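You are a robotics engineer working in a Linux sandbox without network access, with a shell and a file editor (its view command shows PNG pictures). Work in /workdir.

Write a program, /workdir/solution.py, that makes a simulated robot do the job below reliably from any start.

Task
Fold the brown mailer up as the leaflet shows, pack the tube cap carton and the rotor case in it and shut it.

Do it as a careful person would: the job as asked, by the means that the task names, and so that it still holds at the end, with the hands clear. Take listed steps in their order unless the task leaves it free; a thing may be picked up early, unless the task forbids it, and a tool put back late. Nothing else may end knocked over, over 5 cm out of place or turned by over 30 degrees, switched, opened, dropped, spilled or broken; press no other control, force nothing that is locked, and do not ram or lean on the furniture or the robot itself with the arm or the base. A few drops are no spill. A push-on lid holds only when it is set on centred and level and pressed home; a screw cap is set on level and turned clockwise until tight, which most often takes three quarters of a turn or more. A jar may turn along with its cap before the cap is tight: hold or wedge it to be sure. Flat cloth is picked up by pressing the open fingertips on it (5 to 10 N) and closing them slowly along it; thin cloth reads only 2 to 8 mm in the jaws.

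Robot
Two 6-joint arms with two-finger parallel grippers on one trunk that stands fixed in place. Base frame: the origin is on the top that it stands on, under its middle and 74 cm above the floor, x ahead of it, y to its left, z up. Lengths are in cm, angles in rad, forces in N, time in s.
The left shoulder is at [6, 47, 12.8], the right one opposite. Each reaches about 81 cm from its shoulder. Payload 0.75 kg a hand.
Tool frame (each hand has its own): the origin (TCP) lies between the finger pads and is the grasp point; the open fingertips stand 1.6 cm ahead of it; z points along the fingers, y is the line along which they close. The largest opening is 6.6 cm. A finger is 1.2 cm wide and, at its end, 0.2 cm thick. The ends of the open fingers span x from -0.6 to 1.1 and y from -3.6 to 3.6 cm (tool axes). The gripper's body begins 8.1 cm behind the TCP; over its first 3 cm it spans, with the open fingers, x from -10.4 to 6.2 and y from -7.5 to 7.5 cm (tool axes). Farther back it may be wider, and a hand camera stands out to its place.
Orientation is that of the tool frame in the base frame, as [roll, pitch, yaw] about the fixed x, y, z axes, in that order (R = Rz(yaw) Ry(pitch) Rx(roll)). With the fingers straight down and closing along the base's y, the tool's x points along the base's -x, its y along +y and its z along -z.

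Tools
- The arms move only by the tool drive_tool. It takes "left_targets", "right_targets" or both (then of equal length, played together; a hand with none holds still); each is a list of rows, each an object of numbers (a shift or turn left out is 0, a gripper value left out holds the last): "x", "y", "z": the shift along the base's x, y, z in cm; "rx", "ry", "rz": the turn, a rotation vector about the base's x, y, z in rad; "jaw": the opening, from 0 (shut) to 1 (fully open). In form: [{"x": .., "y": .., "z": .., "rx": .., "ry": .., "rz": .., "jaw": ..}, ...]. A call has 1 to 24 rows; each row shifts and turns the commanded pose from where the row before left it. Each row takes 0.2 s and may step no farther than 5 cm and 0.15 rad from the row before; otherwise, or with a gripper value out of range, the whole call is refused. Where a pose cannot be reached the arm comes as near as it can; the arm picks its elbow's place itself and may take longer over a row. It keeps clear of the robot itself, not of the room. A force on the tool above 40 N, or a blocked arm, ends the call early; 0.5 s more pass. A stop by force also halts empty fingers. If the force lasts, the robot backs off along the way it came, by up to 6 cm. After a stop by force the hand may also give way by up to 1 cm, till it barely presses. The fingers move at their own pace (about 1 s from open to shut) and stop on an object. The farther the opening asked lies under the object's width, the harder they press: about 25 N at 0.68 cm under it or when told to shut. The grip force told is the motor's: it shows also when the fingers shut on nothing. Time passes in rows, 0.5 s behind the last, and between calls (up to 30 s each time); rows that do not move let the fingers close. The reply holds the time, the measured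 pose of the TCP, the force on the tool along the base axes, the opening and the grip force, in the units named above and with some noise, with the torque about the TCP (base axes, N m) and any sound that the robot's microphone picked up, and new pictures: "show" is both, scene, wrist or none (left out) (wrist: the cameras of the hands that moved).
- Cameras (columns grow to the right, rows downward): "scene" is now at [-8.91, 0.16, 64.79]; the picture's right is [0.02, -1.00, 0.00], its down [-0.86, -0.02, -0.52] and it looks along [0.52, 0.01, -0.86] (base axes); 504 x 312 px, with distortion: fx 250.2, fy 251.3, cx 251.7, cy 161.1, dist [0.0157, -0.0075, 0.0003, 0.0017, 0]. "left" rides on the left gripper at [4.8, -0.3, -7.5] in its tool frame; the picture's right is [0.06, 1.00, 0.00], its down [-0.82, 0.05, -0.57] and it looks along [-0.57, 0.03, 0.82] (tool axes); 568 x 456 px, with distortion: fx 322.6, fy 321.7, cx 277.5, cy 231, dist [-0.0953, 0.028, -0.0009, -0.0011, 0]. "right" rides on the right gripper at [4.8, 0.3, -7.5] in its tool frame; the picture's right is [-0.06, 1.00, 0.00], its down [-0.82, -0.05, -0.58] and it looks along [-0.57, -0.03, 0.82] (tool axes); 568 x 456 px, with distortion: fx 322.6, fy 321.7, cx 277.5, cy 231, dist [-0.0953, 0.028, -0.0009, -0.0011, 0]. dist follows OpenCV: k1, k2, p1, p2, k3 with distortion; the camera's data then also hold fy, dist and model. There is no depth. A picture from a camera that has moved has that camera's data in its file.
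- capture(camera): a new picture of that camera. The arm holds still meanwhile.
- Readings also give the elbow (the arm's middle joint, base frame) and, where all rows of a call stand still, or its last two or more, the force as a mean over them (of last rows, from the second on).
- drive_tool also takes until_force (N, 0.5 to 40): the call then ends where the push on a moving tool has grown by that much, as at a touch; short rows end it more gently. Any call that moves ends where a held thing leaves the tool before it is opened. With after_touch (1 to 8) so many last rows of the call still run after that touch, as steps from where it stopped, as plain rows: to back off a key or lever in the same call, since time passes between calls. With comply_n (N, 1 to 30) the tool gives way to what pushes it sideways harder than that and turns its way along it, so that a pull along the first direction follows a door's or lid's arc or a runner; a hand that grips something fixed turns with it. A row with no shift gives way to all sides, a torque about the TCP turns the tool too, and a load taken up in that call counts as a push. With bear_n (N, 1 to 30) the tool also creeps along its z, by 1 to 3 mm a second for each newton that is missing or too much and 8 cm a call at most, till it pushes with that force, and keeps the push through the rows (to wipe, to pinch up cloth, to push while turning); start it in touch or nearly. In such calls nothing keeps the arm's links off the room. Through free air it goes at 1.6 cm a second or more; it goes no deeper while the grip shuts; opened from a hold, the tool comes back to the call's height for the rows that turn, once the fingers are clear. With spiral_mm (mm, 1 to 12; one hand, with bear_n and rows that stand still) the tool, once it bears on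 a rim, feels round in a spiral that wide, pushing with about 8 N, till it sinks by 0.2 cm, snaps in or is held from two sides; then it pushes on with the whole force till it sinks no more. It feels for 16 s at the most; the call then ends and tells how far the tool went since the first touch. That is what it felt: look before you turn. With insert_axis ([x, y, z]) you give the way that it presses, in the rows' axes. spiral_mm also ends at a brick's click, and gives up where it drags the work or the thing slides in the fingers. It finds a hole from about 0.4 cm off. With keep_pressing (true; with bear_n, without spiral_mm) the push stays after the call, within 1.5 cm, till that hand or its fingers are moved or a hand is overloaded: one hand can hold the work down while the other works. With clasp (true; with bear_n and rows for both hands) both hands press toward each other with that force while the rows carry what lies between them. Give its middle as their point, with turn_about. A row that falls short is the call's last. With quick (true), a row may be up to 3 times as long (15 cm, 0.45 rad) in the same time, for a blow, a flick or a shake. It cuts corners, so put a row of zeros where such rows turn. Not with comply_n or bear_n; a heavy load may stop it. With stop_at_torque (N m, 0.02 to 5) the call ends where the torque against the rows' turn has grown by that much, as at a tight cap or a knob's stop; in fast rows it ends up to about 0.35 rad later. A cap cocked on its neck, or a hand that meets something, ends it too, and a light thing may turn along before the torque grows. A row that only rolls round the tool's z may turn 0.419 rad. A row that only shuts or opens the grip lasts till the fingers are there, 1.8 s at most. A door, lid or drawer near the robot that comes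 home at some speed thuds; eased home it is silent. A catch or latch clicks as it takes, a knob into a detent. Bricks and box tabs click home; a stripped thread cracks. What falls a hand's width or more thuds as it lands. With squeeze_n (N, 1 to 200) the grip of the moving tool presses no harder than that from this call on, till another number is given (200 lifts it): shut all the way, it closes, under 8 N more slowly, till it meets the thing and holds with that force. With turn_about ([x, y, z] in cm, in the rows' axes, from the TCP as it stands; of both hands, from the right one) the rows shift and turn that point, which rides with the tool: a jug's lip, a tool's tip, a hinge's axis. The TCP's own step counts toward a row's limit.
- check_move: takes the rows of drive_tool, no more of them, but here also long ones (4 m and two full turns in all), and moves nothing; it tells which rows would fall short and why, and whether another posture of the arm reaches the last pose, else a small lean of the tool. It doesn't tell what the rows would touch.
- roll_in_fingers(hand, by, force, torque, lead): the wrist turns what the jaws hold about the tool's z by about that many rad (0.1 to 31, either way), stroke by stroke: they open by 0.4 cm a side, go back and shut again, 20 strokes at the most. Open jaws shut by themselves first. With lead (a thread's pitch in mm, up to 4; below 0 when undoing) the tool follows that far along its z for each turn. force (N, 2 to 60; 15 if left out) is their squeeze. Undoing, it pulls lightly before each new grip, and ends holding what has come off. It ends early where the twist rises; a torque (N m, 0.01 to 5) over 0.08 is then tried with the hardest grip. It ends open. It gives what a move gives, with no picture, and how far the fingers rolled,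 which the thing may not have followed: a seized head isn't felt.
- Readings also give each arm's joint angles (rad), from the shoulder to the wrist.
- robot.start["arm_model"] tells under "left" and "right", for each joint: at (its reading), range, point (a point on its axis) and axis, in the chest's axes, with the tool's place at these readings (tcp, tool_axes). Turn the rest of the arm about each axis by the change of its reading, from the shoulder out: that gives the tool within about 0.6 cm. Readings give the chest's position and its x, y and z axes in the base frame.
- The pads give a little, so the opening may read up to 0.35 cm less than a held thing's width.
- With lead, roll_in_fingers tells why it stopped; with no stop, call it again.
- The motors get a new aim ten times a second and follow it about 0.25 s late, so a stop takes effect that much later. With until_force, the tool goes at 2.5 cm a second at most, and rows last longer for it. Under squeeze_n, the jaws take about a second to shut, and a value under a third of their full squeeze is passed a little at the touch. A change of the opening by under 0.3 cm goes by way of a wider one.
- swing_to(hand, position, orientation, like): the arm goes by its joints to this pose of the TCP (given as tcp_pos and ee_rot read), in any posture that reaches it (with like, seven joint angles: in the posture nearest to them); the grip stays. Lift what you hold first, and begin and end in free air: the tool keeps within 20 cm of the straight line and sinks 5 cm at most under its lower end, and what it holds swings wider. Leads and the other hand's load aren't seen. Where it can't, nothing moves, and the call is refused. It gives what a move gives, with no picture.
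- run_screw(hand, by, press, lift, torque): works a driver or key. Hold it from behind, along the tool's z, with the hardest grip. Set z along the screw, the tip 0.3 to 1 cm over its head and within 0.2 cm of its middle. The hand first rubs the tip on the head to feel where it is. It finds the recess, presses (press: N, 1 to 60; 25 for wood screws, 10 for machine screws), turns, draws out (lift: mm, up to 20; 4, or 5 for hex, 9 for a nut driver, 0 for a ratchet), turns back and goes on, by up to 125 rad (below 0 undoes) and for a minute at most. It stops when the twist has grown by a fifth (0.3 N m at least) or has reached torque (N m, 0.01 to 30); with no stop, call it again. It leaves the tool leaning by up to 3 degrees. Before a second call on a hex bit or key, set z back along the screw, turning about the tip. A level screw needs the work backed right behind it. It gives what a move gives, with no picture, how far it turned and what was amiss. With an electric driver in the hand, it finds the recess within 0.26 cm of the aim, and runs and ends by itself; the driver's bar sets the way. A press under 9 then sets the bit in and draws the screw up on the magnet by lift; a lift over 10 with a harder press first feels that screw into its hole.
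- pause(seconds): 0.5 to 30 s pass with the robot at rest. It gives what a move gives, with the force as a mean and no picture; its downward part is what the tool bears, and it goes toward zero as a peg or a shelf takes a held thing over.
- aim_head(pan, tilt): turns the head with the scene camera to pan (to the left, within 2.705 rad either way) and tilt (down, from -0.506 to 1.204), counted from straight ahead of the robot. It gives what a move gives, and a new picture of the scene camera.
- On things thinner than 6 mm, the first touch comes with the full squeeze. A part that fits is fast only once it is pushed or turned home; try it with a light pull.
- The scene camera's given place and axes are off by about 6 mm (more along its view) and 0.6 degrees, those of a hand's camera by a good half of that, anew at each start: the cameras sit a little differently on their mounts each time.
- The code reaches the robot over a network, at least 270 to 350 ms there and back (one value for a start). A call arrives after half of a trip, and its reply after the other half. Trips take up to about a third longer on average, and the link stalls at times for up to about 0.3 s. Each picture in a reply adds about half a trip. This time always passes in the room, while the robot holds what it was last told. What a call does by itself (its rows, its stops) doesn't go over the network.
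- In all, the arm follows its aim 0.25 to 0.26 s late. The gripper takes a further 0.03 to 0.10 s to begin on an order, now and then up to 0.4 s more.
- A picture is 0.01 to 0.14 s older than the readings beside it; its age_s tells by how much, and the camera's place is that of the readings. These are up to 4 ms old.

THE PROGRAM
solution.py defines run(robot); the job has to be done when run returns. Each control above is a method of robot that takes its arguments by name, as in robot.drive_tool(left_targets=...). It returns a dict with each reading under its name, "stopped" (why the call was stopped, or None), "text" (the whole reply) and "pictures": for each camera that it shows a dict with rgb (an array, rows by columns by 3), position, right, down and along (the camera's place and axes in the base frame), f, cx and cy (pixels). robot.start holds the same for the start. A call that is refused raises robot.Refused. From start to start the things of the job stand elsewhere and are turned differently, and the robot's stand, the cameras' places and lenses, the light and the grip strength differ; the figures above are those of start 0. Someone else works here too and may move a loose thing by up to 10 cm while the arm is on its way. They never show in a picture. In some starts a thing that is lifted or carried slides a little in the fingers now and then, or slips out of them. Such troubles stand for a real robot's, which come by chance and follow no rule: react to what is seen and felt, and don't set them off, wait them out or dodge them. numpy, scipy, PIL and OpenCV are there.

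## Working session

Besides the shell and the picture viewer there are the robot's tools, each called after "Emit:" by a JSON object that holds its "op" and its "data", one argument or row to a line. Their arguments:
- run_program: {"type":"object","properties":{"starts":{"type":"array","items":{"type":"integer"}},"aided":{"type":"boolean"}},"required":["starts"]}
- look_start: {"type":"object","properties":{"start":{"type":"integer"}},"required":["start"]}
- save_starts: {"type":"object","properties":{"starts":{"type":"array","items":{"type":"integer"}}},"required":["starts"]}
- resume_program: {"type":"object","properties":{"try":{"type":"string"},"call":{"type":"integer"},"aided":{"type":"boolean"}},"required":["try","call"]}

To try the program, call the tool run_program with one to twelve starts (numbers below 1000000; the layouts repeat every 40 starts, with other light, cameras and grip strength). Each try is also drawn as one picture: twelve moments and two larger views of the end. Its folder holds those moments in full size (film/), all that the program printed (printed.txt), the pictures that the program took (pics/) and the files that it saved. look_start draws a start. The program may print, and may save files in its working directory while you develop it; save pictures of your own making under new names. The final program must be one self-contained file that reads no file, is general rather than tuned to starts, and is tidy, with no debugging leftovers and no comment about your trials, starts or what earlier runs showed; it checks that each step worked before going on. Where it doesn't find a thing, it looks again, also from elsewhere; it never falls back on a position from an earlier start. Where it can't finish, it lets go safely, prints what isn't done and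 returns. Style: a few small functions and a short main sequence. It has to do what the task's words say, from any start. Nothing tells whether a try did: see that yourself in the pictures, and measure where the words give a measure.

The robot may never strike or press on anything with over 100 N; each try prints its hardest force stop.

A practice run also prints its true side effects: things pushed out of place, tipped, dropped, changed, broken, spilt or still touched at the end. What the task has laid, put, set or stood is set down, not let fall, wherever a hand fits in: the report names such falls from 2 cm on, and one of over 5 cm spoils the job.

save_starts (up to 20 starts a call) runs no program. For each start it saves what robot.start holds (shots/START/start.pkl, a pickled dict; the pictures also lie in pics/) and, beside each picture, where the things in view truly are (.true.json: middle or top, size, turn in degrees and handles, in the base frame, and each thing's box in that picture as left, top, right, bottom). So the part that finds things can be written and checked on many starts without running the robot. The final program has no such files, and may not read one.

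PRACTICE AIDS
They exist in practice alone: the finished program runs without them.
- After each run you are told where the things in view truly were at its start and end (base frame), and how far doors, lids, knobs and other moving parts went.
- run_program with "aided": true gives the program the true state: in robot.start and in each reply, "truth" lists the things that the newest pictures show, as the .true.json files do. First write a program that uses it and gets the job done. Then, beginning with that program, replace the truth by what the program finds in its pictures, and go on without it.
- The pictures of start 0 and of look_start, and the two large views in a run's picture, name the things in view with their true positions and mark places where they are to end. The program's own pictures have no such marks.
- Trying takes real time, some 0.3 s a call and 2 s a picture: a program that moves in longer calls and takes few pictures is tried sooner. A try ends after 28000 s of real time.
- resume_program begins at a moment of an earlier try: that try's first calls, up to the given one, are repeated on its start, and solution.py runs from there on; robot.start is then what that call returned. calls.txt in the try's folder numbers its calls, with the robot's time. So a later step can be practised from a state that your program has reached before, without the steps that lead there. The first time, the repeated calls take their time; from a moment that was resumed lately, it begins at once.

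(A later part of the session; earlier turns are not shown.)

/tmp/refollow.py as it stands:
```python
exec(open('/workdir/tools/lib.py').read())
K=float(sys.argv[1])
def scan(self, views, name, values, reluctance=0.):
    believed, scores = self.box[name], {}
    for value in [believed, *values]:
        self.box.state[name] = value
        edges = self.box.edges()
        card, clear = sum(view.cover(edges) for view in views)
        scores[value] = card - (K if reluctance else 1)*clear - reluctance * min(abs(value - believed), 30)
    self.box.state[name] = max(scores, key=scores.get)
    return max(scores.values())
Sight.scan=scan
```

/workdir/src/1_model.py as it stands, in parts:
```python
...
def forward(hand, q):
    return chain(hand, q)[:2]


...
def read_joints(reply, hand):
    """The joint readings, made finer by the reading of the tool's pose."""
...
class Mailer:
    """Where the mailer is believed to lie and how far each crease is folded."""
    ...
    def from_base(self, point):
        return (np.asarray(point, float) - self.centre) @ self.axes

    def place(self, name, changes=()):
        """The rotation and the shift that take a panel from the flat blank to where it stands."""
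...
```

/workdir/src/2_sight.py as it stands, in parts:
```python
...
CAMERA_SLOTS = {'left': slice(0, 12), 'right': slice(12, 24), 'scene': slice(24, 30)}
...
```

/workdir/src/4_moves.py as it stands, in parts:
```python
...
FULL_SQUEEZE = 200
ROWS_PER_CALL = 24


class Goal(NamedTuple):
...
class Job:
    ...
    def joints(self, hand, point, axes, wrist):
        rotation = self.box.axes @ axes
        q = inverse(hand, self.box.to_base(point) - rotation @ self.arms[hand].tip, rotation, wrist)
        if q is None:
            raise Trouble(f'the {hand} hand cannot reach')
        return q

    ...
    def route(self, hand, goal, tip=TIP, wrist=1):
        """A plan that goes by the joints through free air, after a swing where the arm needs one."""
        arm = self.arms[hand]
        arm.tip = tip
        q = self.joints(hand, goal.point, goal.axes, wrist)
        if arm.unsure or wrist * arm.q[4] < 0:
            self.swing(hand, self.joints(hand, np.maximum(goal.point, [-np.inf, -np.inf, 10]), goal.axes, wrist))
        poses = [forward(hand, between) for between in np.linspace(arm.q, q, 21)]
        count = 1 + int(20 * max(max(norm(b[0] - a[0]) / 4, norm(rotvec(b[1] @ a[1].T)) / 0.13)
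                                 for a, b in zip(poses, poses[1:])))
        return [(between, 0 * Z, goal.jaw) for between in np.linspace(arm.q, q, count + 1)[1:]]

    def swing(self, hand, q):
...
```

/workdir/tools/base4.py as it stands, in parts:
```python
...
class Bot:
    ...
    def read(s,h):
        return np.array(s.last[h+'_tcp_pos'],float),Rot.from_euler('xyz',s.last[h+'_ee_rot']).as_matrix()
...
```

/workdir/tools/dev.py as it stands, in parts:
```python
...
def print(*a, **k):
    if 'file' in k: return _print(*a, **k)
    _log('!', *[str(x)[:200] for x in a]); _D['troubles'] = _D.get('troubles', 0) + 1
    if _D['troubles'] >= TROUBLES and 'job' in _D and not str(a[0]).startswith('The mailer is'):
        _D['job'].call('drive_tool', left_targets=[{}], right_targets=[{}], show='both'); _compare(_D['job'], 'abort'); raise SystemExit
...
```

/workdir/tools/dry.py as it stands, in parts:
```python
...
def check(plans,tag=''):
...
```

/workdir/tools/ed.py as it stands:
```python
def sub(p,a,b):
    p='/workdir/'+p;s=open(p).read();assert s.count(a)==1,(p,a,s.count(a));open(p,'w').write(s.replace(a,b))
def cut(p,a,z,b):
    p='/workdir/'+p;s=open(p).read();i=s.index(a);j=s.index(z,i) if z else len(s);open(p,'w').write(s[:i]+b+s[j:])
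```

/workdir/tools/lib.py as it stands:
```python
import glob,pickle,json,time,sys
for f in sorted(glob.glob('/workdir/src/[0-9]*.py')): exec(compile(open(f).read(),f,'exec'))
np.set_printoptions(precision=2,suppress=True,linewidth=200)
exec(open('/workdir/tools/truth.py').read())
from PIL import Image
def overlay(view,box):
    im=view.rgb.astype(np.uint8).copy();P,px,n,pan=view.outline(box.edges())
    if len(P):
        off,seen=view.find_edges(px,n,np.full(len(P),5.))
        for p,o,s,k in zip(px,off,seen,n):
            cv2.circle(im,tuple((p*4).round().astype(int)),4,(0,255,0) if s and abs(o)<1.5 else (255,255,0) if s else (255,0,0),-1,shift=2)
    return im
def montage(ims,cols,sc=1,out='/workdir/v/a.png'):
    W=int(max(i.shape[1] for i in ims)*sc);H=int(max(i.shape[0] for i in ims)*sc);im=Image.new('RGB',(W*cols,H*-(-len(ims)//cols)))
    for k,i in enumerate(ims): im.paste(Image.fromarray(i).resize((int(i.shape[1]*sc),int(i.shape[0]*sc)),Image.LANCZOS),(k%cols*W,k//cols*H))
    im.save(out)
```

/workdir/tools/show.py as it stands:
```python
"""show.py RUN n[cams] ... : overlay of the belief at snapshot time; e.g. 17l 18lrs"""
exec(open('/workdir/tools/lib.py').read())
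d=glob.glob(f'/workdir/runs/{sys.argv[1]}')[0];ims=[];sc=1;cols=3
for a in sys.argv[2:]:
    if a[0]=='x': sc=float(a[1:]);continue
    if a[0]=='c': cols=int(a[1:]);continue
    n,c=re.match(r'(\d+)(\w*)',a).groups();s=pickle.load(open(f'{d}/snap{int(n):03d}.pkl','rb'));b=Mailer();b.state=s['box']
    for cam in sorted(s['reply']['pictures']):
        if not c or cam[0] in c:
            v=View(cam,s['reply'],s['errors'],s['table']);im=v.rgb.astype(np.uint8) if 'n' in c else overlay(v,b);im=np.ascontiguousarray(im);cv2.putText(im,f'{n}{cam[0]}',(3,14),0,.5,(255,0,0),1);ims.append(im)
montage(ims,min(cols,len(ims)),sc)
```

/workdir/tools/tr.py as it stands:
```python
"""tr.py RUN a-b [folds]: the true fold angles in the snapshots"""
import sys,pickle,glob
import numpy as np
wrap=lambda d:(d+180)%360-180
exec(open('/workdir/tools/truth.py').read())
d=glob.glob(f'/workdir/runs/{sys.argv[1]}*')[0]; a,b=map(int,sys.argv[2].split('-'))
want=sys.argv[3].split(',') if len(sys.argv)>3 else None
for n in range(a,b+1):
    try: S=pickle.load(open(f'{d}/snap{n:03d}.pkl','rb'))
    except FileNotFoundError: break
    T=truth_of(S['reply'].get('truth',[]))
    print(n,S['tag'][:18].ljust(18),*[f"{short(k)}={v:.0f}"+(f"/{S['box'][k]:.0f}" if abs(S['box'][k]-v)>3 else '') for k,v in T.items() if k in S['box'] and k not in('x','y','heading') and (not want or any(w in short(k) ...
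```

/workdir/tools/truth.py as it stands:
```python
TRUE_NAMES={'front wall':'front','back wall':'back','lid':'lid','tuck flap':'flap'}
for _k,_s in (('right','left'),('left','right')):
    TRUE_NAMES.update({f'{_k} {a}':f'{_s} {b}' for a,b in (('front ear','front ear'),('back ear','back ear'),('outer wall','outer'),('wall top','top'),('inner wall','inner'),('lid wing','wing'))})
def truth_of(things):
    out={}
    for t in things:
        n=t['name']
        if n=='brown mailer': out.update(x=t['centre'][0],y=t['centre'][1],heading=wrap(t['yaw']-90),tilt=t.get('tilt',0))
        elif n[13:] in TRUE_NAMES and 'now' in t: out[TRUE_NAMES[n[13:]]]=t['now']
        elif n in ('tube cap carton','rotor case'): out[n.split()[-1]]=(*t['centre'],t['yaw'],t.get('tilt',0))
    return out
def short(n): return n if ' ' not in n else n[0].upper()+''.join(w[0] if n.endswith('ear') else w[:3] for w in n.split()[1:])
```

View /workdir/v/a.png

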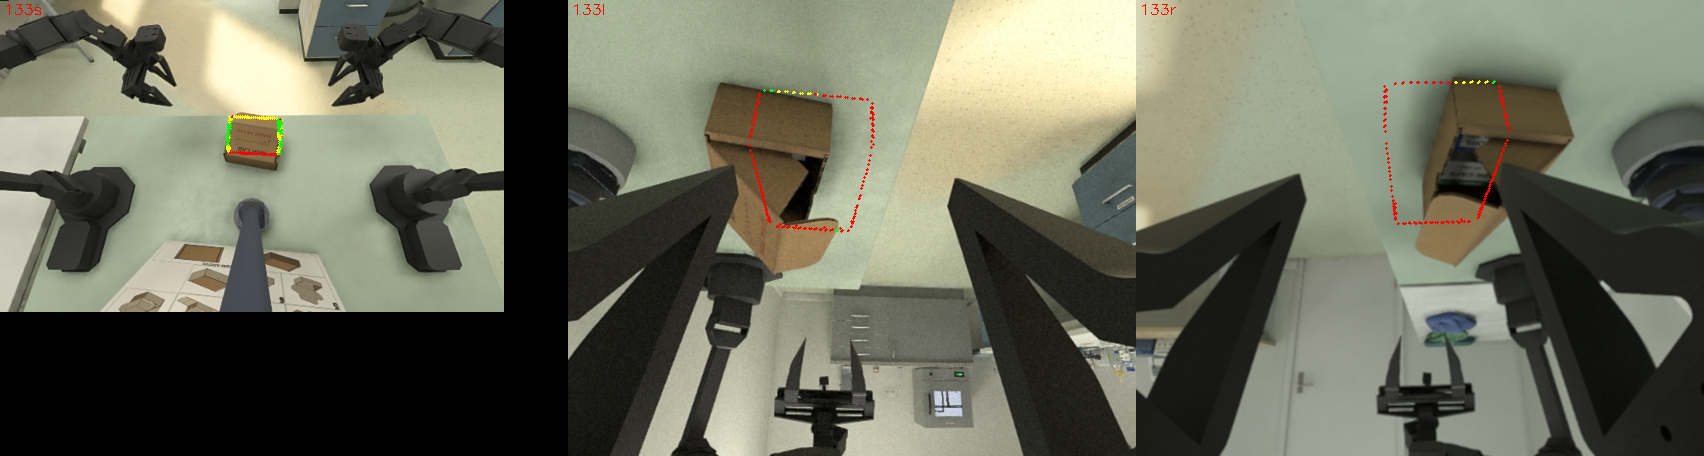

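```bash
cd /workdir; cat > tools/prof.py <<'E'
"""prof.py RUN a-b [hand]: side profile (u,z) of true lid/flap and measured fingertips"""
exec(open('/workdir/tools/lib.py').read())
d=glob.glob(f'/workdir/runs/{sys.argv[1]}')[0];a,b=map(int,sys.argv[2].split('-'));hand=(sys.argv+['right'])[3]
T={}
for n in range(a,b+1):
    s=pickle.load(open(f'{d}/snap{n:03d}.pkl','rb'));r=s['reply'];T.update(truth_of(r['truth']))
    m=Mailer();m.state={**s['box'],**{k:v for k,v in T.items() if k in s['box']}}
    q=read_joints(r,hand)+s['errors'][CAMERA_SLOTS[hand]][:6];p,R=forward(hand,q);w=r[hand+'_grip_width']
    out=f"{n} back {m['back']:.0f}/{s['box']['back']:.0f} lid {m['lid']:.0f} flap {m['flap']:.0f} w {w:.2f} F {np.round(np.array(r[hand+'_contact_force'])@m.axes,0)}"
    for k in (1,-1):
        t=m.from_base(p+R@[0,k*w/2,1.6])
        for pan,u0 in (('flap',-20.98),('lid',-20.98)):
            Rr,sh=m.place(pan);l=(t-sh)@Rr
            if (pan=='flap')==(k==1): out+=f" | {pan} r={abs(l[0]-u0):.1f} gap={-l[2]:.2f}"
    print(out)
E
python3 tools/prof.py 069_start9 124-132; python3 tools/prof.py 069_start7 136-144;python3 tools/prof.py 069_start1 121-129; python3 tools/prof.py 069_start5 125-134; python3 tools/show.py 069_start9 124rn 125rn 126rn 127rn x.7 c4
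```

```text
124 back 86/88 lid -32 flap 60 w 3.09 F [-1. -7. -3.] | flap r=8.0 gap=2.99 | lid r=8.2 gap=-2.77
125 back 87/89 lid -8 flap 67 w 2.96 F [-3. -6. -2.] | flap r=2.9 gap=0.23 | lid r=1.9 gap=0.26
126 back 87/89 lid 23 flap 72 w 3.26 F [2. 4. 9.] | flap r=3.1 gap=0.05 | lid r=0.0 gap=-0.04
127 back 84/89 lid 56 flap 60 w 3.57 F [ 1. -2.  3.] | flap r=3.2 gap=0.61 | lid r=0.0 gap=0.01
128 back 84/89 lid 67 flap 60 w 3.23 F [-4. -9.  1.] | flap r=3.7 gap=0.24 | lid r=0.3 gap=-0.82
129 back 84/89 lid 76 flap 60 w 3.43 F [ 2. -0.  2.] | flap r=4.2 gap=0.35 | lid r=0.5 gap=-1.13
130 back 84/89 lid 79 flap 60 w 3.84 F [-1. -2.  2.] | flap r=4.6 gap=0.60 | lid r=0.6 gap=-1.17
131 back 84/89 lid 82 flap 62 w 5.61 F [4. 8. 0.] | flap r=7.8 gap=3.46 | lid r=1.9 gap=-3.41
132 back 84/89 lid 81 flap 63 w 5.61 F [1. 1. 0.] | flap r=8.0 gap=3.46 | lid r=1.9 gap=-3.76
136 back 87/89 lid -32 flap 60 w 3.10 F [-1. -6. -3.] | flap r=8.3 gap=2.72 | lid r=8.1 gap=-3.26
137 back 88/89 lid -12 flap 66 w 2.88 F [-2. -6. -2.] | flap r=2.7 gap=0.30 | lid r=2.0 gap=0.30
138 back 89/89 lid 16 flap 77 w 3.18 F [-1. -2.  2.] | flap r=2.8 gap=0.03 | lid r=0.1 gap=0.16
139 back 90/89 lid 38 flap 92 w 3.56 F [-1. -4.  3.] | flap r=2.6 gap=-0.06 | lid r=1.8 gap=0.19
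140 back 90/89 lid 51 flap 108 w 3.24 F [ 1. -2.  3.] | flap r=2.5 gap=-0.05 | lid r=2.3 gap=0.14
141 back 90/89 lid 64 flap 118 w 3.44 F [-2. -5.  2.] | flap r=2.7 gap=0.20 | lid r=2.8 gap=0.03
142 back 90/89 lid 72 flap 104 w 4.12 F [ 2. -1.  3.] | flap r=2.8 gap=0.13 | lid r=3.0 gap=-0.01
143 back 90/89 lid 91 flap 88 w 5.58 F [4. 6. 3.] | flap r=0.6 gap=1.90 | lid r=3.3 gap=-0.16
144 back 90/89 lid 91 flap 88 w 5.56 F [-0.  1.  2.] | flap r=0.6 gap=1.86 | lid r=3.4 gap=-0.11
121 back 84/85 lid -31 flap 60 w 3.10 F [-1. -7. -4.] | flap r=8.3 gap=2.82 | lid r=8.3 gap=-3.20
122 back 85/85 lid -10 flap 68 w 2.95 F [-2. -7. -2.] | flap r=2.8 gap=0.30 | lid r=2.1 gap=0.23
123 back 88/85 lid 16 flap 88 w 3.20 F [-0. -3.  2.] | flap r=2.7 gap=0.03 | lid r=0.6 gap=0.16
124 back 88/85 lid 36 flap 105 w 3.50 F [-0. -1.  3.] | flap r=2.8 gap=-0.07 | lid r=2.1 gap=0.19
125 back 88/85 lid 48 flap 125 w 3.08 F [-2. -7.  3.] | flap r=3.0 gap=0.10 | lid r=2.7 gap=-0.04
126 back 88/85 lid 60 flap 129 w 3.25 F [-3. -6.  2.] | flap r=3.2 gap=0.33 | lid r=3.1 gap=-0.19
127 back 88/85 lid 66 flap 131 w 3.35 F [-2. -3.  3.] | flap r=3.3 gap=0.66 | lid r=3.4 gap=-0.50
128 back 88/85 lid 88 flap 92 w 5.65 F [4. 6. 2.] | flap r=1.2 gap=1.64 | lid r=3.7 gap=-0.36
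129 back 88/85 lid 90 flap 90 w 5.62 F [2. 5. 1.] | flap r=1.0 gap=1.60 | lid r=3.7 gap=-0.36
125 back 87/88 lid -33 flap 60 w 3.11 F [ 0. -6. -3.] | flap r=8.4 gap=2.44 | lid r=8.0 gap=-3.40
126 back 87/88 lid -13 flap 67 w 2.96 F [-2. -6. -2.] | flap r=3.1 gap=0.01 | lid r=2.0 gap=-0.11
127 back 88/88 lid 18 flap 80 w 3.15 F [-1. -5. -0.] | flap r=3.1 gap=-0.01 | lid r=0.2 gap=-0.23
128 back 88/88 lid 38 flap 96 w 3.51 F [-1. -3.  3.] | flap r=3.0 gap=0.13 | lid r=1.7 gap=-0.22
129 back 88/88 lid 52 flap 104 w 3.51 F [6. 7. 2.] | flap r=2.9 gap=0.31 | lid r=2.1 gap=-0.24
130 back 88/88 lid 64 flap 112 w 3.55 F [-3. -6.  2.] | flap r=2.7 gap=0.26 | lid r=2.5 gap=0.06
131 back 88/88 lid 73 flap 108 w 4.03 F [-0. -3.  1.] | flap r=2.7 gap=0.35 | lid r=2.9 gap=0.05
132 back 88/88 lid 75 flap 110 w 3.77 F [-1. -6.  1.] | flap r=2.3 gap=0.32 | lid r=2.8 gap=0.14
133 back 88/88 lid 94 flap 85 w 5.62 F [4. 6. 2.] | flap r=0.4 gap=1.93 | lid r=3.3 gap=0.06
134 back 88/88 lid 96 flap 83 w 5.59 F [3. 5. 2.] | flap r=0.3 gap=1.94 | lid r=3.3 gap=0.06
```

View /workdir/v/a.png

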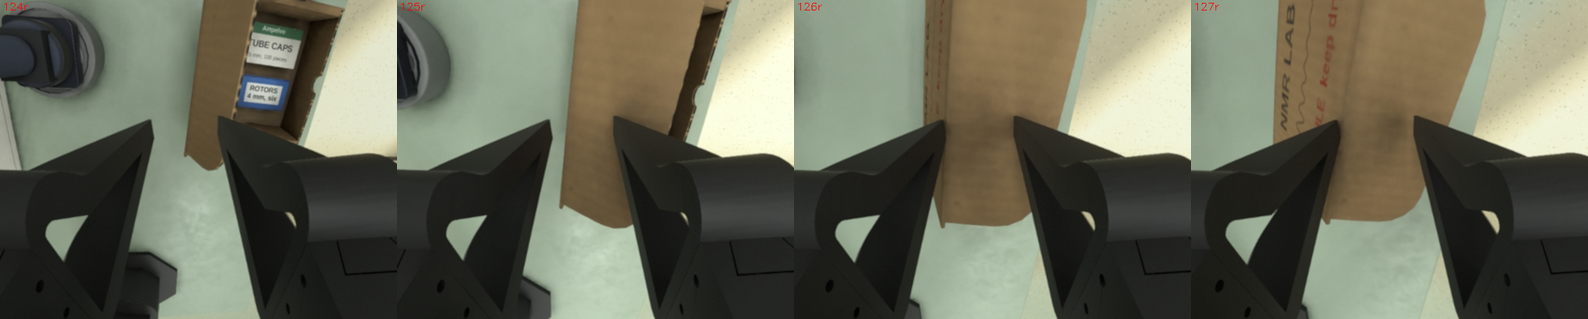

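```bash
cd /workdir; awk '/^== 13/{p=1} p' runs/069_start2/log.txt | cut -c1-200 | grep -v "look_from\|release" | head -70; cat tools/refollow.py
```

```text
== 13 fold_wing left from call 288 t=867 clock 04:50:28
289 871s approach<pinch r[5.2 -6.8 9.7] lag[0.1 0.2 -0.2] F6 w3.00 
   #104 glance 1.00 at 26.1,-0.3,-2 agree 0.99 clear 3 err -0.26,-0.21,0.0 back=86 lid=-29(-4) flap=59(+4) Ltop=81(+9) Rwin=0(+5) Rtop=81(+9) Rinn=99(-9)
290 873s pinch<pinch_front r[5. -2.8 4. ] lag[0.1 0.2 -0.2] F5 w3.00 
291 874s grip<pinch r[5. -2.8 4. ] lag[0.2 0.3 -0.2] F4 w0.22 
292 876s carry<hold_front r[5.1 -2.8 4. ] lag[0.1 0.2 -0.2] F9 w0.20 
293 880s swing<route 
294 881s approach<fold_wing l[-13.4 16.8 9.5] lag[-0.1 -0.1 -0. ] F4 w0.42 
   #105 glance 0.85 at 25.7,-0.3,-0 agree 0.90 clear 18 err -0.62,-0.08,0.7 back=82 lid=-36 Lwin=-26(+41) Ltop=81(+9) Linn=98(-8) Rtop=81(+9) Rinn=99(-9)
295 887s fold_wing l[-8.8 3.5 9.4] lag[0.4 0.2 0.1] F9 w0.98 
296 890s fold_wing l[-8. 7.1 10.2] lag[0. -0. 0.] F4 w4.73 
299 898s swing<route 
   #106 follow 0.94 at 26.0,-0.6,1 agree 0.94 clear 61 err -0.34,-0.16,-0.3 Ltop=81(+9) Linn=98(-8) Rtop=81(+9) Rinn=99(-9)
! fold_wing (left) did not take.
301 904s approach<pinch r[5.1 -6.8 9.7] lag[0.1 0.1 0.1] F6 w3.00 
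   #107 glance 0.99 at 26.0,-0.7,1 agree 0.99 clear 3 err -0.28,-0.25,-0.5 Ltop=81(+9) Linn=98(-8) Rtop=81(+9) Rinn=99(-9)
302 906s pinch<pinch_front r[5.1 -2.8 4. ] lag[0. -0.1 0.1] F6 w3.00 
303 908s grip<pinch r[5.1 -2.8 4. ] lag[0. 0. 0.1] F4 w0.22 
304 909s carry<hold_front r[5.1 -2.8 4. ] lag[0. 0. 0.1] F9 w0.22 
305 914s approach<pinch l[-16.4 12.8 12.6] lag[0.1 0.1 0.2] F2 w3.95 
   #108 glance 0.95 at 25.4,-0.6,2 agree 0.96 clear 13 err -0.78,-0.24,0.7 back=82(+4) Ltop=81(+9) Linn=98(-8) Rtop=81(+9) Rinn=99(-9)
306 916s pinch<fold_wing l[-10.6 10. 9.2] lag[0. 0.1 0. ] F3 w3.95 
307 918s grip<pinch l[-10.6 10. 9.2] lag[-0.1 0. -0.1] F5 w0.20 
308 923s carry<fold_wing l[-8.8 10.1 10.9] lag[-0. -0.1 0.1] F3 w0.20 
310 930s swing<route 
311 931s approach<fold_wing l[-13.4 16.8 8.7] lag[0. -0.1 -0.1] F2 w0.78 
   #109 glance 0.96 at 25.5,-1.0,2 agree 0.98 clear 4 err -0.57,-0.48,1.0 Lwin=14(+3) Ltop=81(+9) Linn=98(-8) Rtop=81(+9) Rinn=99(-9)
312 938s fold_wing l[-8.6 3.5 9.5] lag[-0. 0.2 -0.1] F5 w0.73 
313 940s fold_wing l[-7.8 7.1 10.2] lag[0. 0. -0.] F3 w4.73 
316 949s swing<route 
   #110 follow 0.96 at 25.5,-0.9,4 agree 0.95 clear 44 err -0.39,-0.12,-0.1 Lwin=92(-3) Ltop=81(+9) Linn=98(-8) Rtop=81(+9) Rinn=99(-9)
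== 14 fold_wing right from call 317 t=951 clock 04:52:16
318 955s approach<pinch l[5.2 6.8 9.7] lag[-0.1 -0.3 -0.1] F5 w3.00 
   #111 glance 0.99 at 25.7,-1.0,4 agree 0.99 clear 4 err -0.25,-0.15,0.1 Ltop=81(+9) Linn=98(-8) Rtop=81(+9) Rinn=99(-9)
319 957s pinch<pinch_front l[5.1 2.8 4. ] lag[0.2 -0.1 0.1] F5 w3.00 
320 959s grip<pinch l[5.1 2.8 4. ] lag[0.2 -0.3 0.1] F4 w0.22 
321 960s carry<hold_front l[5.1 2.8 4. ] lag[0.2 -0.3 0.1] F12 w0.22 
322 964s approach<pinch r[-14.1 -13.5 14.7] lag[0. -0.2 0.2] F5 w4.00 
   #112 glance 0.96 at 25.6,-1.0,4 agree 0.97 clear 10 err -0.45,-0.16,0.6 Ltop=81(+9) Linn=98(-8) Rtop=81(+9) Rinn=99(-9)
323 966s pinch<fold_wing r[-9.8 -10.3 10.2] lag[0.1 -0. -0. ] F4 w4.00 
324 968s grip<pinch r[-9.8 -10.3 10.2] lag[0.1 -0. -0. ] F5 w0.20 
325 972s carry<fold_wing r[-9. -10.1 10.9] lag[-0. 0. 0.1] F7 w0.20 
! fold_wing (right): swing_to was refused: it found no way there; nothing moved.
   #113 follow 0.92 at 25.7,-1.0,3 agree 0.95 clear 47 err -0.40,-0.08,0.4 Ltop=81(+9) Linn=98(-8) Rwin=20 Rtop=81(+9) Rinn=98(-8)
330 986s approach<pinch l[5.1 6.8 9.7] lag[-0. 0.1 -0.3] F6 w3.00 
   #114 glance 0.99 at 25.8,-1.1,3 agree 0.99 clear 4 err -0.29,-0.15,0.4 Ltop=81(+9) Linn=98(-8) Rtop=81(+9) Rinn=98(-8)
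331 988s pinch<pinch_front l[5.1 2.8 4. ] lag[-0.1 0.1 0. ] F5 w3.00 
332 990s grip<pinch l[5.1 2.8 4. ] lag[0. -0.1 0.2] F5 w0.22 
333 991s carry<hold_front l[5.1 2.8 4. ] lag[-0.1 -0.1 0.2] F10 w0.22 
! fold_wing (right): swing_to was refused: it found no way there; nothing moved.
334 993s print l[5.1 2.8 4. ] lag[-0.1 -0.1 0.2] F10 w0.22 r[2. -20.1 19. ] lag[0.3 0. 0.4] F2 w6.58 
   #115 abort at 25.8,-1.1,3 err -0.29,-0.25,0.4 Ltop=81(+9) Linn=98(-8) Rtop=81(+9) Rinn=98(-8)
== end 04:53:09
"""refollow.py RUNGLOB K[,K]: replay the surveys"""
exec(open('/workdir/tools/lib.py').read())
def scan(self, views, name, values, reluctance=0.):
    believed, scores = self.box[name], {}
    for value in [believed, *values]:
        self.box.state[name] = value
        edges = self.box.edges()
        card, clear = sum(view.cover(edges) for view in views)
        scores[value] = card - (K if reluctance else 1)*clear - reluctance * min(abs(value - believed), 30)
    self.box.state[name] = max(scores, key=scores.get)
    return max(scores.values())
if len(sys.argv)>2: Sight.scan=scan
for d in sorted(glob.glob(f'/workdir/runs/{sys.argv[1]}')):
    step=None;todo=[]
    for l in open(d+'/log.txt'):
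        m=re.match(r'== \d+ (\w+) (\w+)',l)
        if m: step=next((s for s in STEPS if s[0].__name__==m[1] and s[1]==m[2]),None)
        m=re.match(r' +#(\d+) follow',l)
        if m and step: todo.append((int(m[1]),step))
    for n,step in todo:
        S=pickle.load(open(f'{d}/snap{n:03d}.pkl','rb'));T=truth_of(S['reply']['truth']);out=[]
        if not step[2]: continue
        for K in (eval(f'[{sys.argv[2]}]') if len(sys.argv)>2 else [0]):
            b=Mailer();b.state=dict(S['box']);s=Sight(b);s.errors,s.table=S['errors'],S['table'];s.covariance=np.zeros((30+len(b.state),)*2)
            s.follow(s.views(S['reply']),list(step[2]))
            out.append({short(f):round(b[f]-T.get(f,0)) for f in step[2] if f in T and abs(b[f]-T.get(f,0))>5})
        if any(out): print(d[-11:],n,step[0].__name__,*out,flush=True)
```

```bash
cd /workdir; python3 tools/tr.py 069_start2 60-110 Lwin,lid,back | awk '{printf "%s %s %s %s %s | ", $1,substr($2,1,8),$3,$4,$5; if (NR%3==0) print ""}'; echo; awk '/^== 6/{p=1} p' runs/069_start36/log.txt | cut -c1-200 | grep -v "look_from\|release" | tail -32
```

```text
60 approach back=69   | 61 look_fro Lwin=13   | 62 approach Lwin=13 back=69 lid=-28 | 
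63 approach Lwin=13 back=69  | 64 approach Lwin=13 back=68  | 65 look_fro Lwin=13   | 
66 approach back=68 lid=-25  | 67 approach back=68   | 68 look_fro Lwin=13   | 
69 approach back=68 lid=-25  | 70 roll_sid back=68 lid=-25  | 71 approach back=68   | 
72 roll_sid Lwin=13   | 73 roll_sid Lwin=13   | 74 roll_sid back=68   | 
75 draw_wal Lwin=13   | 76 draw_wal Lwin=13   | 77 roll_sid back=87   | 
78 roll_sid back=88   | 79 roll_sid back=88   | 80 roll_sid back=88   | 
81 latch<ro back=88   | 82 latch<ro back=91   | 83 latch<ro Lwin=13   | 
84 look_fro Lwin=13   | 85 approach Lwin=13 lid=-26 back=91 | 86 approach Lwin=13 back=91 lid=-26 | 
87 look_fro Lwin=13   | 88 approach Lwin=13 lid=-26 back=83 | 89 approach Lwin=13 back=83  | 
90 roll_sid Lwin=13   | 91 roll_sid Lwin=13   | 92 roll_sid Lwin=13   | 
93 roll_sid Lwin=13 back=83  | 94 roll_sid Lwin=13 back=83  | 95 roll_sid Lwin=13 back=83  | 
96 roll_sid Lwin=13 back=83  | 97 latch<ro Lwin=13 back=83  | 98 latch<ro Lwin=13 back=83  | 
99 latch<ro Lwin=13   | 100 look_fro Lwin=13   | 101 approach back=83 lid=-26  | 
102 approach back=83 Lwin=13  | 103 look_fro Lwin=10/13   | 104 approach back=86 lid=-29/-33  | 
105 approach Lwin=-26/16 back=82/85 lid=-36/-33 | 106 look_fro Lwin=-26/95   | 107 approach back=82 lid=-36  | 
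108 approach Lwin=-26 back=82  | 109 approach Lwin=14/21 back=82/86 lid=-36/-40 | 110 look_fro Lwin=92   | 

166 498s approach<hold l[-0. 11.5 7.3] lag[0. 0.2 -0.2] F3 w6.59 
   #66 glance 0.96 at 26.2,-0.4,0 agree 0.97 clear 13 err -0.20,-0.46,0.0
167 501s hold<hold_side l[-0. 11.5 0.3] lag[-0.2 0.1 0.1] F19 w6.59 
168 503s approach<pinch r[-7.3 -14.7 9. ] lag[-0.2 0. 0.1] F3 w3.15 
   #67 glance 0.97 at 26.3,0.1,-0 agree 0.99 clear 6 err -0.16,0.12,-0.5 Rbe=-8(+5)
169 506s pinch<fold_ears r[-6.1 -11.6 2.8] lag[-0.1 -0.1 0.3] F5 w3.15 
170 507s grip<pinch r[-6.1 -11.6 2.8] lag[0.1 0. 0.3] F8 w0.22 
171 513s carry<fold_ears r[-3.7 -5.2 3.5] lag[-0.1 -0.5 0.1] F19 w0.22 
172 519s carry<fold_ears r[-3.7 -5.2 3.5] lag[-0.1 -0.4 0.2] F3 w0.21 
173 525s carry<fold_ears r[-3.2 -5.8 3.6] lag[-0.1 -0.4 0.1] F5 w0.21 
174 527s carry<fold_ears r[-2.5 -8.3 3.8] lag[-0.2 -0.2 0. ] F5 w0.19 
176 534s approach<pinch r[8.6 -13.1 9.2] lag[0. 0.1 0.1] F7 w3.20 
   #68 glance 0.98 at 26.7,-0.2,-0 agree 0.98 clear 10 err 0.23,-0.32,-0.2
177 536s pinch<fold_ears r[6. -11.6 2.9] lag[-0.1 -0.2 0.2] F3 w3.20 
178 538s grip<pinch r[6. -11.6 2.9] lag[-0.1 -0.2 0. ] F6 w0.21 
179 543s carry<fold_ears r[4.1 -5. 3.5] lag[-0.4 0.4 0.1] F5 w0.21 
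180 549s carry<fold_ears r[3.6 -5.5 3.6] lag[-0.5 0.3 0.2] F12 w0.19 
181 555s carry<fold_ears r[3.1 -6.1 3.8] lag[-0.5 0.3 0.2] F11 w0.19 
182 557s carry<fold_ears r[2.6 -8.3 3.9] lag[-0.5 0.2 0.2] F6 w0.19 
   #69 follow 0.95 at 26.4,-0.1,1 agree 0.96 clear 70 err -0.19,-0.22,-0.4 Rfe=77(-113) Rbe=79(+5)
! fold_ears (right) did not take.
186 570s approach<hold l[-0. 11.5 7.3] lag[0.1 -0.1 0. ] F2 w6.59 
   #70 glance 0.97 at 26.3,-0.3,1 agree 0.98 clear 9 err -0.25,-0.43,-0.2
187 574s hold<hold_side l[-0. 11.5 0.3] lag[0. 0.1 0.1] F22 w6.59 
188 576s approach<pinch r[11.2 -12.1 8.3] lag[-0. -0. -0.1] F8 w3.20 
   #71 glance 0.96 at 26.4,-0.2,1 agree 0.97 clear 16 err -0.27,-0.21,0.0 Rfe=77(-112)
189 578s pinch<fold_ears r[8.1 -11. 2.1] lag[-0.1 -0.1 0.1] F2 w3.20 
190 580s grip<pinch r[8.1 -11. 2.1] lag[-0.1 -0.1 -0. ] F3 w0.00 
! fold_ears (right): the right hand missed its grip.
191 581s print l[-0. 11.4 0.3] lag[0. 0.1 0.1] F20 w6.59 r[8.1 -11. 2.1] lag[-0.1 -0.1 -0.1] F1 w0.00 
   #72 abort at 26.4,-0.2,1 err -0.27,-0.21,0.0 Rfe=77(-112) Rbe=79(+5)
== end 04:44:32
```

```bash
cd /workdir; cat tools/dry.py; cat tools/lib.py | head -30
```

```text
"""kinematic dry run of src/*: dry.py [layout] [-v] [dx,dy,dheading offset from the station]"""
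exec(open('/workdir/tools/lib.py').read())
from scipy.spatial import cKDTree
def hand_points(w):
    g=lambda x,y,z,n:np.stack(np.meshgrid(*[np.linspace(a,b,k) for (a,b),k in zip((x,y,z),n)]),-1).reshape(-1,3)
    f=np.array([(x*(.6+.29*d),s*(w/2+y*(.2+.36*d)),1.6-d) for d in np.arange(0,7.7,.5) for x in (-1,0,1) for y in (0,1) for s in (-1,1)])
    body=np.vstack([g((-3,3),(-7.5,7.5),(-11.1,-8.1),(5,11,3)),g((3,6.2),(-2.2,2.2),(-10.5,-7.5),(3,4,3)),g((-12,-3),(-2.5,2.5),(-15,-10),(7,4,4)),g((-3,3),(-3,3),(-22,-11),(3,3,6))])
    return f,body
def panel_dist(box,name,X):
    R,t=box.place(name);L=(box.from_base(X)-t)@R;a=PANELS[name][2];d=np.roll(a,-1,0)-a
    r=L[:,None,:2]-a;k=np.clip((r*d).sum(-1)/(d*d).sum(-1),0,1);e=norm(r-k[...,None]*d,axis=-1).min(1)
    ins=(((a[:,1]>L[:,1,None])!=(a[:,1]+d[:,1]>L[:,1,None]))&(r[...,0]<d[:,0]*r[...,1]/(d[:,1]+1e-12))).sum(1)%2==1
    return np.hypot(np.where(ins,0,e),L[:,2]-.15)-.15
args=[a for a in sys.argv[1:] if a[0]!='-' or ',' in a];FAST='-f' in sys.argv
class Stub:
    class Refused(Exception): pass
    def __init__(s,start): s.start=start;s.t=0;s.calls=0;s.q={h:read_joints(start,h) for h in SIDE};s.w=dict.fromkeys(SIDE,6.6)
    def reply(s):
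        r=dict(s.start);r.update(t=s.t,stopped=None,text='heard: click',pictures={});s.calls+=1
        for h,q in s.q.items():
            p,R=forward(h,q);r[h+'_tcp_pos']=p;r[h+'_ee_rot']=Rotation.from_matrix(R).as_euler('xyz');r[h+'_joint angles']=np.insert(q,2,0);r[h+'_grip_width']=max(s.w[h],HELD[h])
        return r
    def aim_head(s,**k): return s.reply()
    def swing_to(s,hand,position,orientation,like):
        q=np.delete(like,2);check({hand:[(x,0,s.w[hand]) for x in np.linspace(s.q[hand],q,20)]},'swing');s.q[hand]=q;s.t+=3;return s.reply()
    def drive_tool(s,**kw):
        for h in SIDE:
            if h+'_targets' in kw: n=len(kw[h+'_targets']);s.q[h]=JOB.arms[h].q;s.w[h]=JOB.arms[h].jaw
        s.t+=.2*n+.9;return s.reply()
HELD=dict.fromkeys(SIDE,.25);PREV={}
def pts(h,q,w):
    p,R=forward(h,q);return [x@R.T+p for x in hand_points(max(w,HELD[h]))]
def check(plans,tag=''):
    global PREV
    A0,A1=PREV or dict(JOB.box.state),dict(JOB.box.state);PREV=A1;g=Mailer();names=[];f=sys._getframe(1)
    while f:
        if f.f_code.co_name not in ('play','move','play2','attempt','run','<module>','call','swing_to','route','<dictcomp>','<genexpr>','grip2','one'): names.append(f'{f.f_code.co_name}:{f.f_lineno}')
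        f=f.f_back
    if len(plans)==1 and A0!=A1 and not FAST:
        o=OTHER[list(plans)[0]];plans={**plans,o:[(stub.q[o],0,stub.w[o])]*len(plans[OTHER[o]])}
    for h,P in plans.items():
        m={};o=OTHER[h]
        for i,(q,F,w) in enumerate(P):
            k=(i+1)/len(P);g.state={n:A0[n]+(A1[n]-A0[n])*k for n in A1};fi,body=pts(h,q,w);W=np.vstack([fi,body])
            c={'table':body[:,2].min(),'post':np.hypot(*W.T[:2]).min()-4.5,'base':norm(W[:,:2]-shoulder(h)[:2],axis=1).min()-6,'q5':abs(q[4])*4.5+9*(tag=='swing'),'lim':10*min((q-LIMITS[:,0]).min(),(LIMITS[:,1]-q).min())}
            if not FAST:
                qo,_,wo=plans[o][min(i,len(plans[o])-1)] if o in plans else (stub.q[o],0,stub.w[o])
                c['hand']=cKDTree(np.vstack(pts(o,qo,wo))).query(W)[0].min()-.5
                for n in PANELS:
                    if g.on(n,*PANELS[n][2].mean(0))[2]>.5:
                        c['B:'+short(n)]=panel_dist(g,n,body).min()
                        if tag or names[0][:4] in ('appr','look','carr') and 'carry:' not in names[0]: c['f:'+short(n)]=panel_dist(g,n,fi).min()
            for n,x in c.items(): m[n]=min(m.get(n,99),x)
        bad={n:round(float(x),1) for n,x in m.items() if x<1}
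        if bad or '-v' in sys.argv: print(f'{stub.t:.0f}',tag,'<'.join(names[:3]),h[0],str(bad).replace("'",''))
play1=Job.play
def play2(job,plans,*a,**k): check(plans);return play1(job,plans,*a,**k)
Job.play=play2
def grip2(job,hand,least=.1,most=.7,*a,**k):
    job.move(hand,Goal(jaw=0),wait=3);HELD[hand]=least+.9 if len(a)>1 else most-.45;job.reply=stub.reply()
Job.grip=grip2
row1=Arm.row
def row2(arm,q,F,jaw):
    if jaw>HELD[arm.hand]: HELD[arm.hand]=.25
    return row1(arm,q,F,jaw)
Arm.row=row2
Sight.views=lambda s,r:[None]
Sight.follow=Sight.glance=lambda *a:None
def cal(s,shots): list(shots);s.errors=np.zeros(30);JOB.box.set(x=T['x'],y=T['y'],heading=T['heading']);return True
Sight.calibrate=cal
def spot_item(v,name,near=None): return 1,(np.array([*T[name][:2],0,T[name][3]]) if near is None else near)
put1=put
def put(job,hand,name,place,*a,**k):
    print('   put',name,T[name][:2],'->',place[:2]) if name not in job.packed and place[2]==0 else None
    T[name]=(*place[:3],place[3]);return put1(job,hand,name,place,*a,**k)
pull1=pull_clear
def pull_clear(job,hand,place):
    n=min(SIZES,key=lambda n:norm(np.array(T[n][:2])-place[:2]));a=unit(min(place[:2]-COLUMNS,key=norm));print('   pull',n,place[:2]);pull1(job,hand,place);T[n]=(*(place[:2]+5.5*a),0,T[n][3])
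init1=Job.__init__
def init2(job,r):
    global JOB;JOB=job;init1(job,r)
Job.__init__=init2
attempt1=attempt
def attempt(job,step,subject,least):
    if '-q' not in sys.argv: print('==',step.__name__,subject,f'{stub.t:.0f}s',stub.calls)
    if len(args)>1:
        globals()['square_up']=globals()['make_room']=lambda j:None;job.box.set(**dict(zip(('x','y','heading'),np.array([UPRIGHT_X if job.box['back']>45 else LIFTING_X if job.box['front']>61 else FLAT_X,0,0])+eval(args[1]))))
    if '-s' in sys.argv and step is crease_front_wall: raise SystemExit
    attempt1(job,step,subject,least)
for L in (eval(f'[{args[0]}]') if args else [37]):
    start=pickle.load(open(f'/workdir/shots/{L}/start.pkl','rb'));T={}
    for c in ('left','right','scene'): T.update(truth_of(json.load(open(f'/workdir/shots/{L}/pics/000_{c}.true.json'))['things']))
    stub=Stub(start);PREV={};print('layout',L)
    try: run(stub)
    except SystemExit: pass
    if '-q' not in sys.argv: print(f'{stub.t:.0f}s',stub.calls,'calls')
import glob,pickle,json,time,sys
for f in sorted(glob.glob('/workdir/src/[0-9]*.py')): exec(compile(open(f).read(),f,'exec'))
np.set_printoptions(precision=2,suppress=True,linewidth=200)
exec(open('/workdir/tools/truth.py').read())
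from PIL import Image
def overlay(view,box):
    im=view.rgb.astype(np.uint8).copy();P,px,n,pan=view.outline(box.edges())
    if len(P):
        off,seen=view.find_edges(px,n,np.full(len(P),5.))
        for p,o,s,k in zip(px,off,seen,n):
            cv2.circle(im,tuple((p*4).round().astype(int)),4,(0,255,0) if s and abs(o)<1.5 else (255,255,0) if s else (255,0,0),-1,shift=2)
    return im
def montage(ims,cols,sc=1,out='/workdir/v/a.png'):
    W=int(max(i.shape[1] for i in ims)*sc);H=int(max(i.shape[0] for i in ims)*sc);im=Image.new('RGB',(W*cols,H*-(-len(ims)//cols)))
    for k,i in enumerate(ims): im.paste(Image.fromarray(i).resize((int(i.shape[1]*sc),int(i.shape[0]*sc)),Image.LANCZOS),(k%cols*W,k//cols*H))
    im.save(out)
```

```bash
cd /workdir; cat > /tmp/sw.py <<'E'
import sys
src=open('/workdir/tools/dry.py').read().replace("q=np.delete(like,2);check(","q=np.delete(like,2);P=np.array([forward(hand,x)[0] for x in np.linspace(s.q[hand],q,6)]);print('SWING',hand,s.q[hand],'->',q,'\\n   ',*[JOB.box.from_base(p).round(0) for p in P]);check(")
exec(src)
E
python3 /tmp/sw.py 2 0,0,0 -q 2>&1 | cut -c1-200 | grep -i -A1 "swing" | grep -v "^--"; python3 - <<'E'
import pickle,numpy as np
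for n in (104,105):
    r=pickle.load(open(f'/workdir/runs/069_start2/snap{n}.pkl','rb'))['reply'];print(r['left_joint angles'])
E
grep -n "swing_to" runs/069_start2/calls.txt | tail -5 | cut -c1-400
```

```text
SWING left [0.75 0.26 1.31 0.   1.59 0.74] -> [ 0.58 -0.26  2.02  0.48  1.12 -1.14] 
    [38. 18. 20.] [36. 18. 21.] [34. 19. 21.] [32. 20. 21.] [31. 21. 21.] [29. 22. 20.]
SWING right [0.91 0.27 1.28 0.   1.6  0.9 ] -> [ 0.58 -0.26  2.02  0.48  1.12 -1.14] 
    [ 33. -13.  21.] [ 32. -15.  21.] [ 32. -17.  21.] [ 31. -18.  21.] [ 30. -20.  21.] [ 29. -22.  20.]
SWING left [ 0.58 -0.26  2.02  0.48  1.12 -1.14] -> [ 1.19 -0.35  2.58 -2.07 -0.22  0.25] 
    [-3. 22. 20.] [ 1. 25. 17.] [ 3. 24. 17.] [ 1. 19. 18.] [-7. 14. 16.] [-17.  15.  11.]
SWING left [ 0.65 -0.03  2.76 -0.92 -1.25 -0.45] -> [ 0.58 -0.26  2.02  0.48  1.12 -1.14] 
    [-6. 17. 14.] [ 5. 18. 13.] [12. 21. 13.] [13. 24. 13.] [ 9. 24. 15.] [ 2. 22. 20.]
SWING left [ 0.58 -0.26  2.02  0.48  1.12 -1.14] -> [ 1.25 -0.64  2.78 -0.5  -0.38 -0.11] 
    [ 3. 22. 20.] [ 4. 21. 18.] [ 3. 20. 18.] [ 0. 18. 18.] [-5. 16. 19.] [-13.  16.  20.]
SWING left [ 0.54 -0.34  2.62 -1.48 -1.14  1.53] -> [ 0.58 -0.26  2.02  0.48  1.12 -1.14] 
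    [-7. 18. 19.] [ 6. 18. 22.] [14. 22. 23.] [16. 26. 20.] [12. 26. 18.] [ 3. 22. 20.]
SWING left [ 1.36 -0.52  2.31 -0.28  0.85 -0.56] -> [ 1.95  0.    2.87  1.06 -1.28 -0.7 ] 
    [-9. 19. 18.] [-16.  14.  15.] [-21.  11.  13.] [-21.  11.  11.] [-18.  13.  10.] [-13.  18.  11.]
SWING left [ 1.15 -0.5   2.9  -0.19 -0.51 -0.42] -> [ 0.58 -0.26  2.02  0.48  1.12 -1.14] 
    [-9. 19. 14.] [-3. 19. 13.] [ 1. 20. 13.] [ 3. 21. 15.] [ 4. 21. 17.] [ 3. 22. 20.]
SWING right [ 1.36 -0.52  2.31 -0.28  0.85 -0.56] -> [ 1.95  0.    2.87  1.06 -1.28 -0.7 ] 
    [ -9. -19.  18.] [-16. -14.  15.] [-21. -11.  13.] [-21. -11.  11.] [-18. -13.  10.] [-13. -18.  11.]
SWING right [ 1.15 -0.5   2.9  -0.19 -0.51 -0.42] -> [ 0.58 -0.26  2.02  0.48  1.12 -1.14] 
    [ -9. -19.  14.] [ -3. -19.  13.] [  1. -20.  13.] [  3. -21.  15.] [  4. -21.  17.] [  3. -22.  20.]
[0.609, -0.25, 0.0, 2.012, 0.405, 1.098, -1.098]
[1.993, 0.218, 0.0, 2.871, 0.951, -1.501, -0.548]
287:287 865.1 s swing_to
293:293 879.8 s swing_to
299:299 898.1 s swing_to
310:310 929.7 s swing_to
316:316 949.1 s swing_to
```

```bash
cd /workdir; cat > /tmp/e.py <<'E'
exec(open('/workdir/tools/ed.py').read())
sub('/workdir/src/4_moves.py','''        if arm.unsure or wrist * arm.q[4] < 0:
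            self.swing(hand, self.joints(hand, np.maximum(goal.point, [-np.inf, -np.inf, 10]), goal.axes, wrist))
''','''        if arm.unsure or wrist * arm.q[4] < 0:
            self.swing(hand, q + FOREARM_UP)
''')
sub('/workdir/src/4_moves.py','''ROWS_PER_CALL = 24
''','''ROWS_PER_CALL = 24
FOREARM_UP = np.array([0, -0.15, -0.3, 0, 0, 0])
''')
E
python3 /tmp/e.py; python3 /tmp/sw.py 2 0,0,0 -q 2>&1 | cut -c1-200 | grep -v "^--" | grep -i -A1 "swing\|approach" | grep -v "^--"
```

```text
SWING left [0.75 0.26 1.31 0.   1.59 0.74] -> [ 0.58 -0.26  2.02  0.48  1.12 -1.14] 
    [38. 18. 20.] [36. 18. 21.] [34. 19. 21.] [32. 20. 21.] [31. 21. 21.] [29. 22. 20.]
SWING right [0.91 0.27 1.28 0.   1.6  0.9 ] -> [ 0.58 -0.26  2.02  0.48  1.12 -1.14] 
    [ 33. -13.  21.] [ 32. -15.  21.] [ 32. -17.  21.] [ 31. -18.  21.] [ 30. -20.  21.] [ 29. -22.  20.]
SWING left [ 0.58 -0.26  2.02  0.48  1.12 -1.14] -> [ 1.19 -0.35  2.58 -2.07 -0.22  0.25] 
    [-3. 22. 20.] [ 1. 25. 17.] [ 3. 24. 17.] [ 1. 19. 18.] [-7. 14. 16.] [-17.  15.  11.]
SWING left [ 0.65 -0.03  2.76 -0.92 -1.25 -0.45] -> [ 0.58 -0.26  2.02  0.48  1.12 -1.14] 
    [-6. 17. 14.] [ 5. 18. 13.] [12. 21. 13.] [13. 24. 13.] [ 9. 24. 15.] [ 2. 22. 20.]
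SWING left [ 0.58 -0.26  2.02  0.48  1.12 -1.14] -> [ 1.25 -0.64  2.78 -0.5  -0.38 -0.11] 
    [ 3. 22. 20.] [ 4. 21. 18.] [ 3. 20. 18.] [ 0. 18. 18.] [-5. 16. 19.] [-13.  16.  20.]
SWING left [ 0.54 -0.34  2.62 -1.48 -1.14  1.53] -> [ 0.58 -0.26  2.02  0.48  1.12 -1.14] 
    [-7. 18. 19.] [ 6. 18. 22.] [14. 22. 23.] [16. 26. 20.] [12. 26. 18.] [ 3. 22. 20.]
SWING left [ 1.36 -0.52  2.31 -0.28  0.85 -0.56] -> [ 1.95  0.    2.87  1.06 -1.28 -0.7 ] 
    [-9. 19. 18.] [-16.  14.  15.] [-21.  11.  13.] [-21.  11.  11.] [-18.  13.  10.] [-13.  18.  11.]
SWING left [ 1.15 -0.5   2.9  -0.19 -0.51 -0.42] -> [ 0.58 -0.26  2.02  0.48  1.12 -1.14] 
    [-9. 19. 14.] [-3. 19. 13.] [ 1. 20. 13.] [ 3. 21. 15.] [ 4. 21. 17.] [ 3. 22. 20.]
SWING right [ 1.36 -0.52  2.31 -0.28  0.85 -0.56] -> [ 1.95  0.    2.87  1.06 -1.28 -0.7 ] 
    [ -9. -19.  18.] [-16. -14.  15.] [-21. -11.  13.] [-21. -11.  11.] [-18. -13.  10.] [-13. -18.  11.]
SWING right [ 1.15 -0.5   2.9  -0.19 -0.51 -0.42] -> [ 0.58 -0.26  2.02  0.48  1.12 -1.14] 
    [ -9. -19.  14.] [ -3. -19.  13.] [  1. -20.  13.] [  3. -21.  15.] [  4. -21.  17.] [  3. -22.  20.]Traceback (most recent call last):
  File "/tmp/e.py", line 2, in <module>
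    sub('/workdir/src/4_moves.py','''        if arm.unsure or wrist * arm.q[4] < 0:
    ~~~^^^^^^^^^^^^^^^^^^^^^^^^^^^^^^^^^^^^^^^^^^^^^^^^^^^^^^^^^^^^^^^^^^^^^^^^^^^^
                self.swing(hand, self.joints(hand, np.maximum(goal.point, [-np.inf, -np.inf, 10]), goal.axes, wrist))
                ^^^^^^^^^^^^^^^^^^^^^^^^^^^^^^^^^^^^^^^^^^^^^^^^^^^^^^^^^^^^^^^^^^^^^^^^^^^^^^^^^^^^^^^^^^^^^^^^^^^^^
    ''','''        if arm.unsure or wrist * arm.q[4] < 0:
    ^^^^^^^^^^^^^^^^^^^^^^^^^^^^^^^^^^^^^^^^^^^^^^^^^^^^^
                self.swing(hand, q + FOREARM_UP)
                ^^^^^^^^^^^^^^^^^^^^^^^^^^^^^^^^
    ''')
    ^^^^
  File "<string>", line 2, in sub
FileNotFoundError: [Errno 2] No such file or directory: '/workdir//workdir/src/4_moves.py'
```

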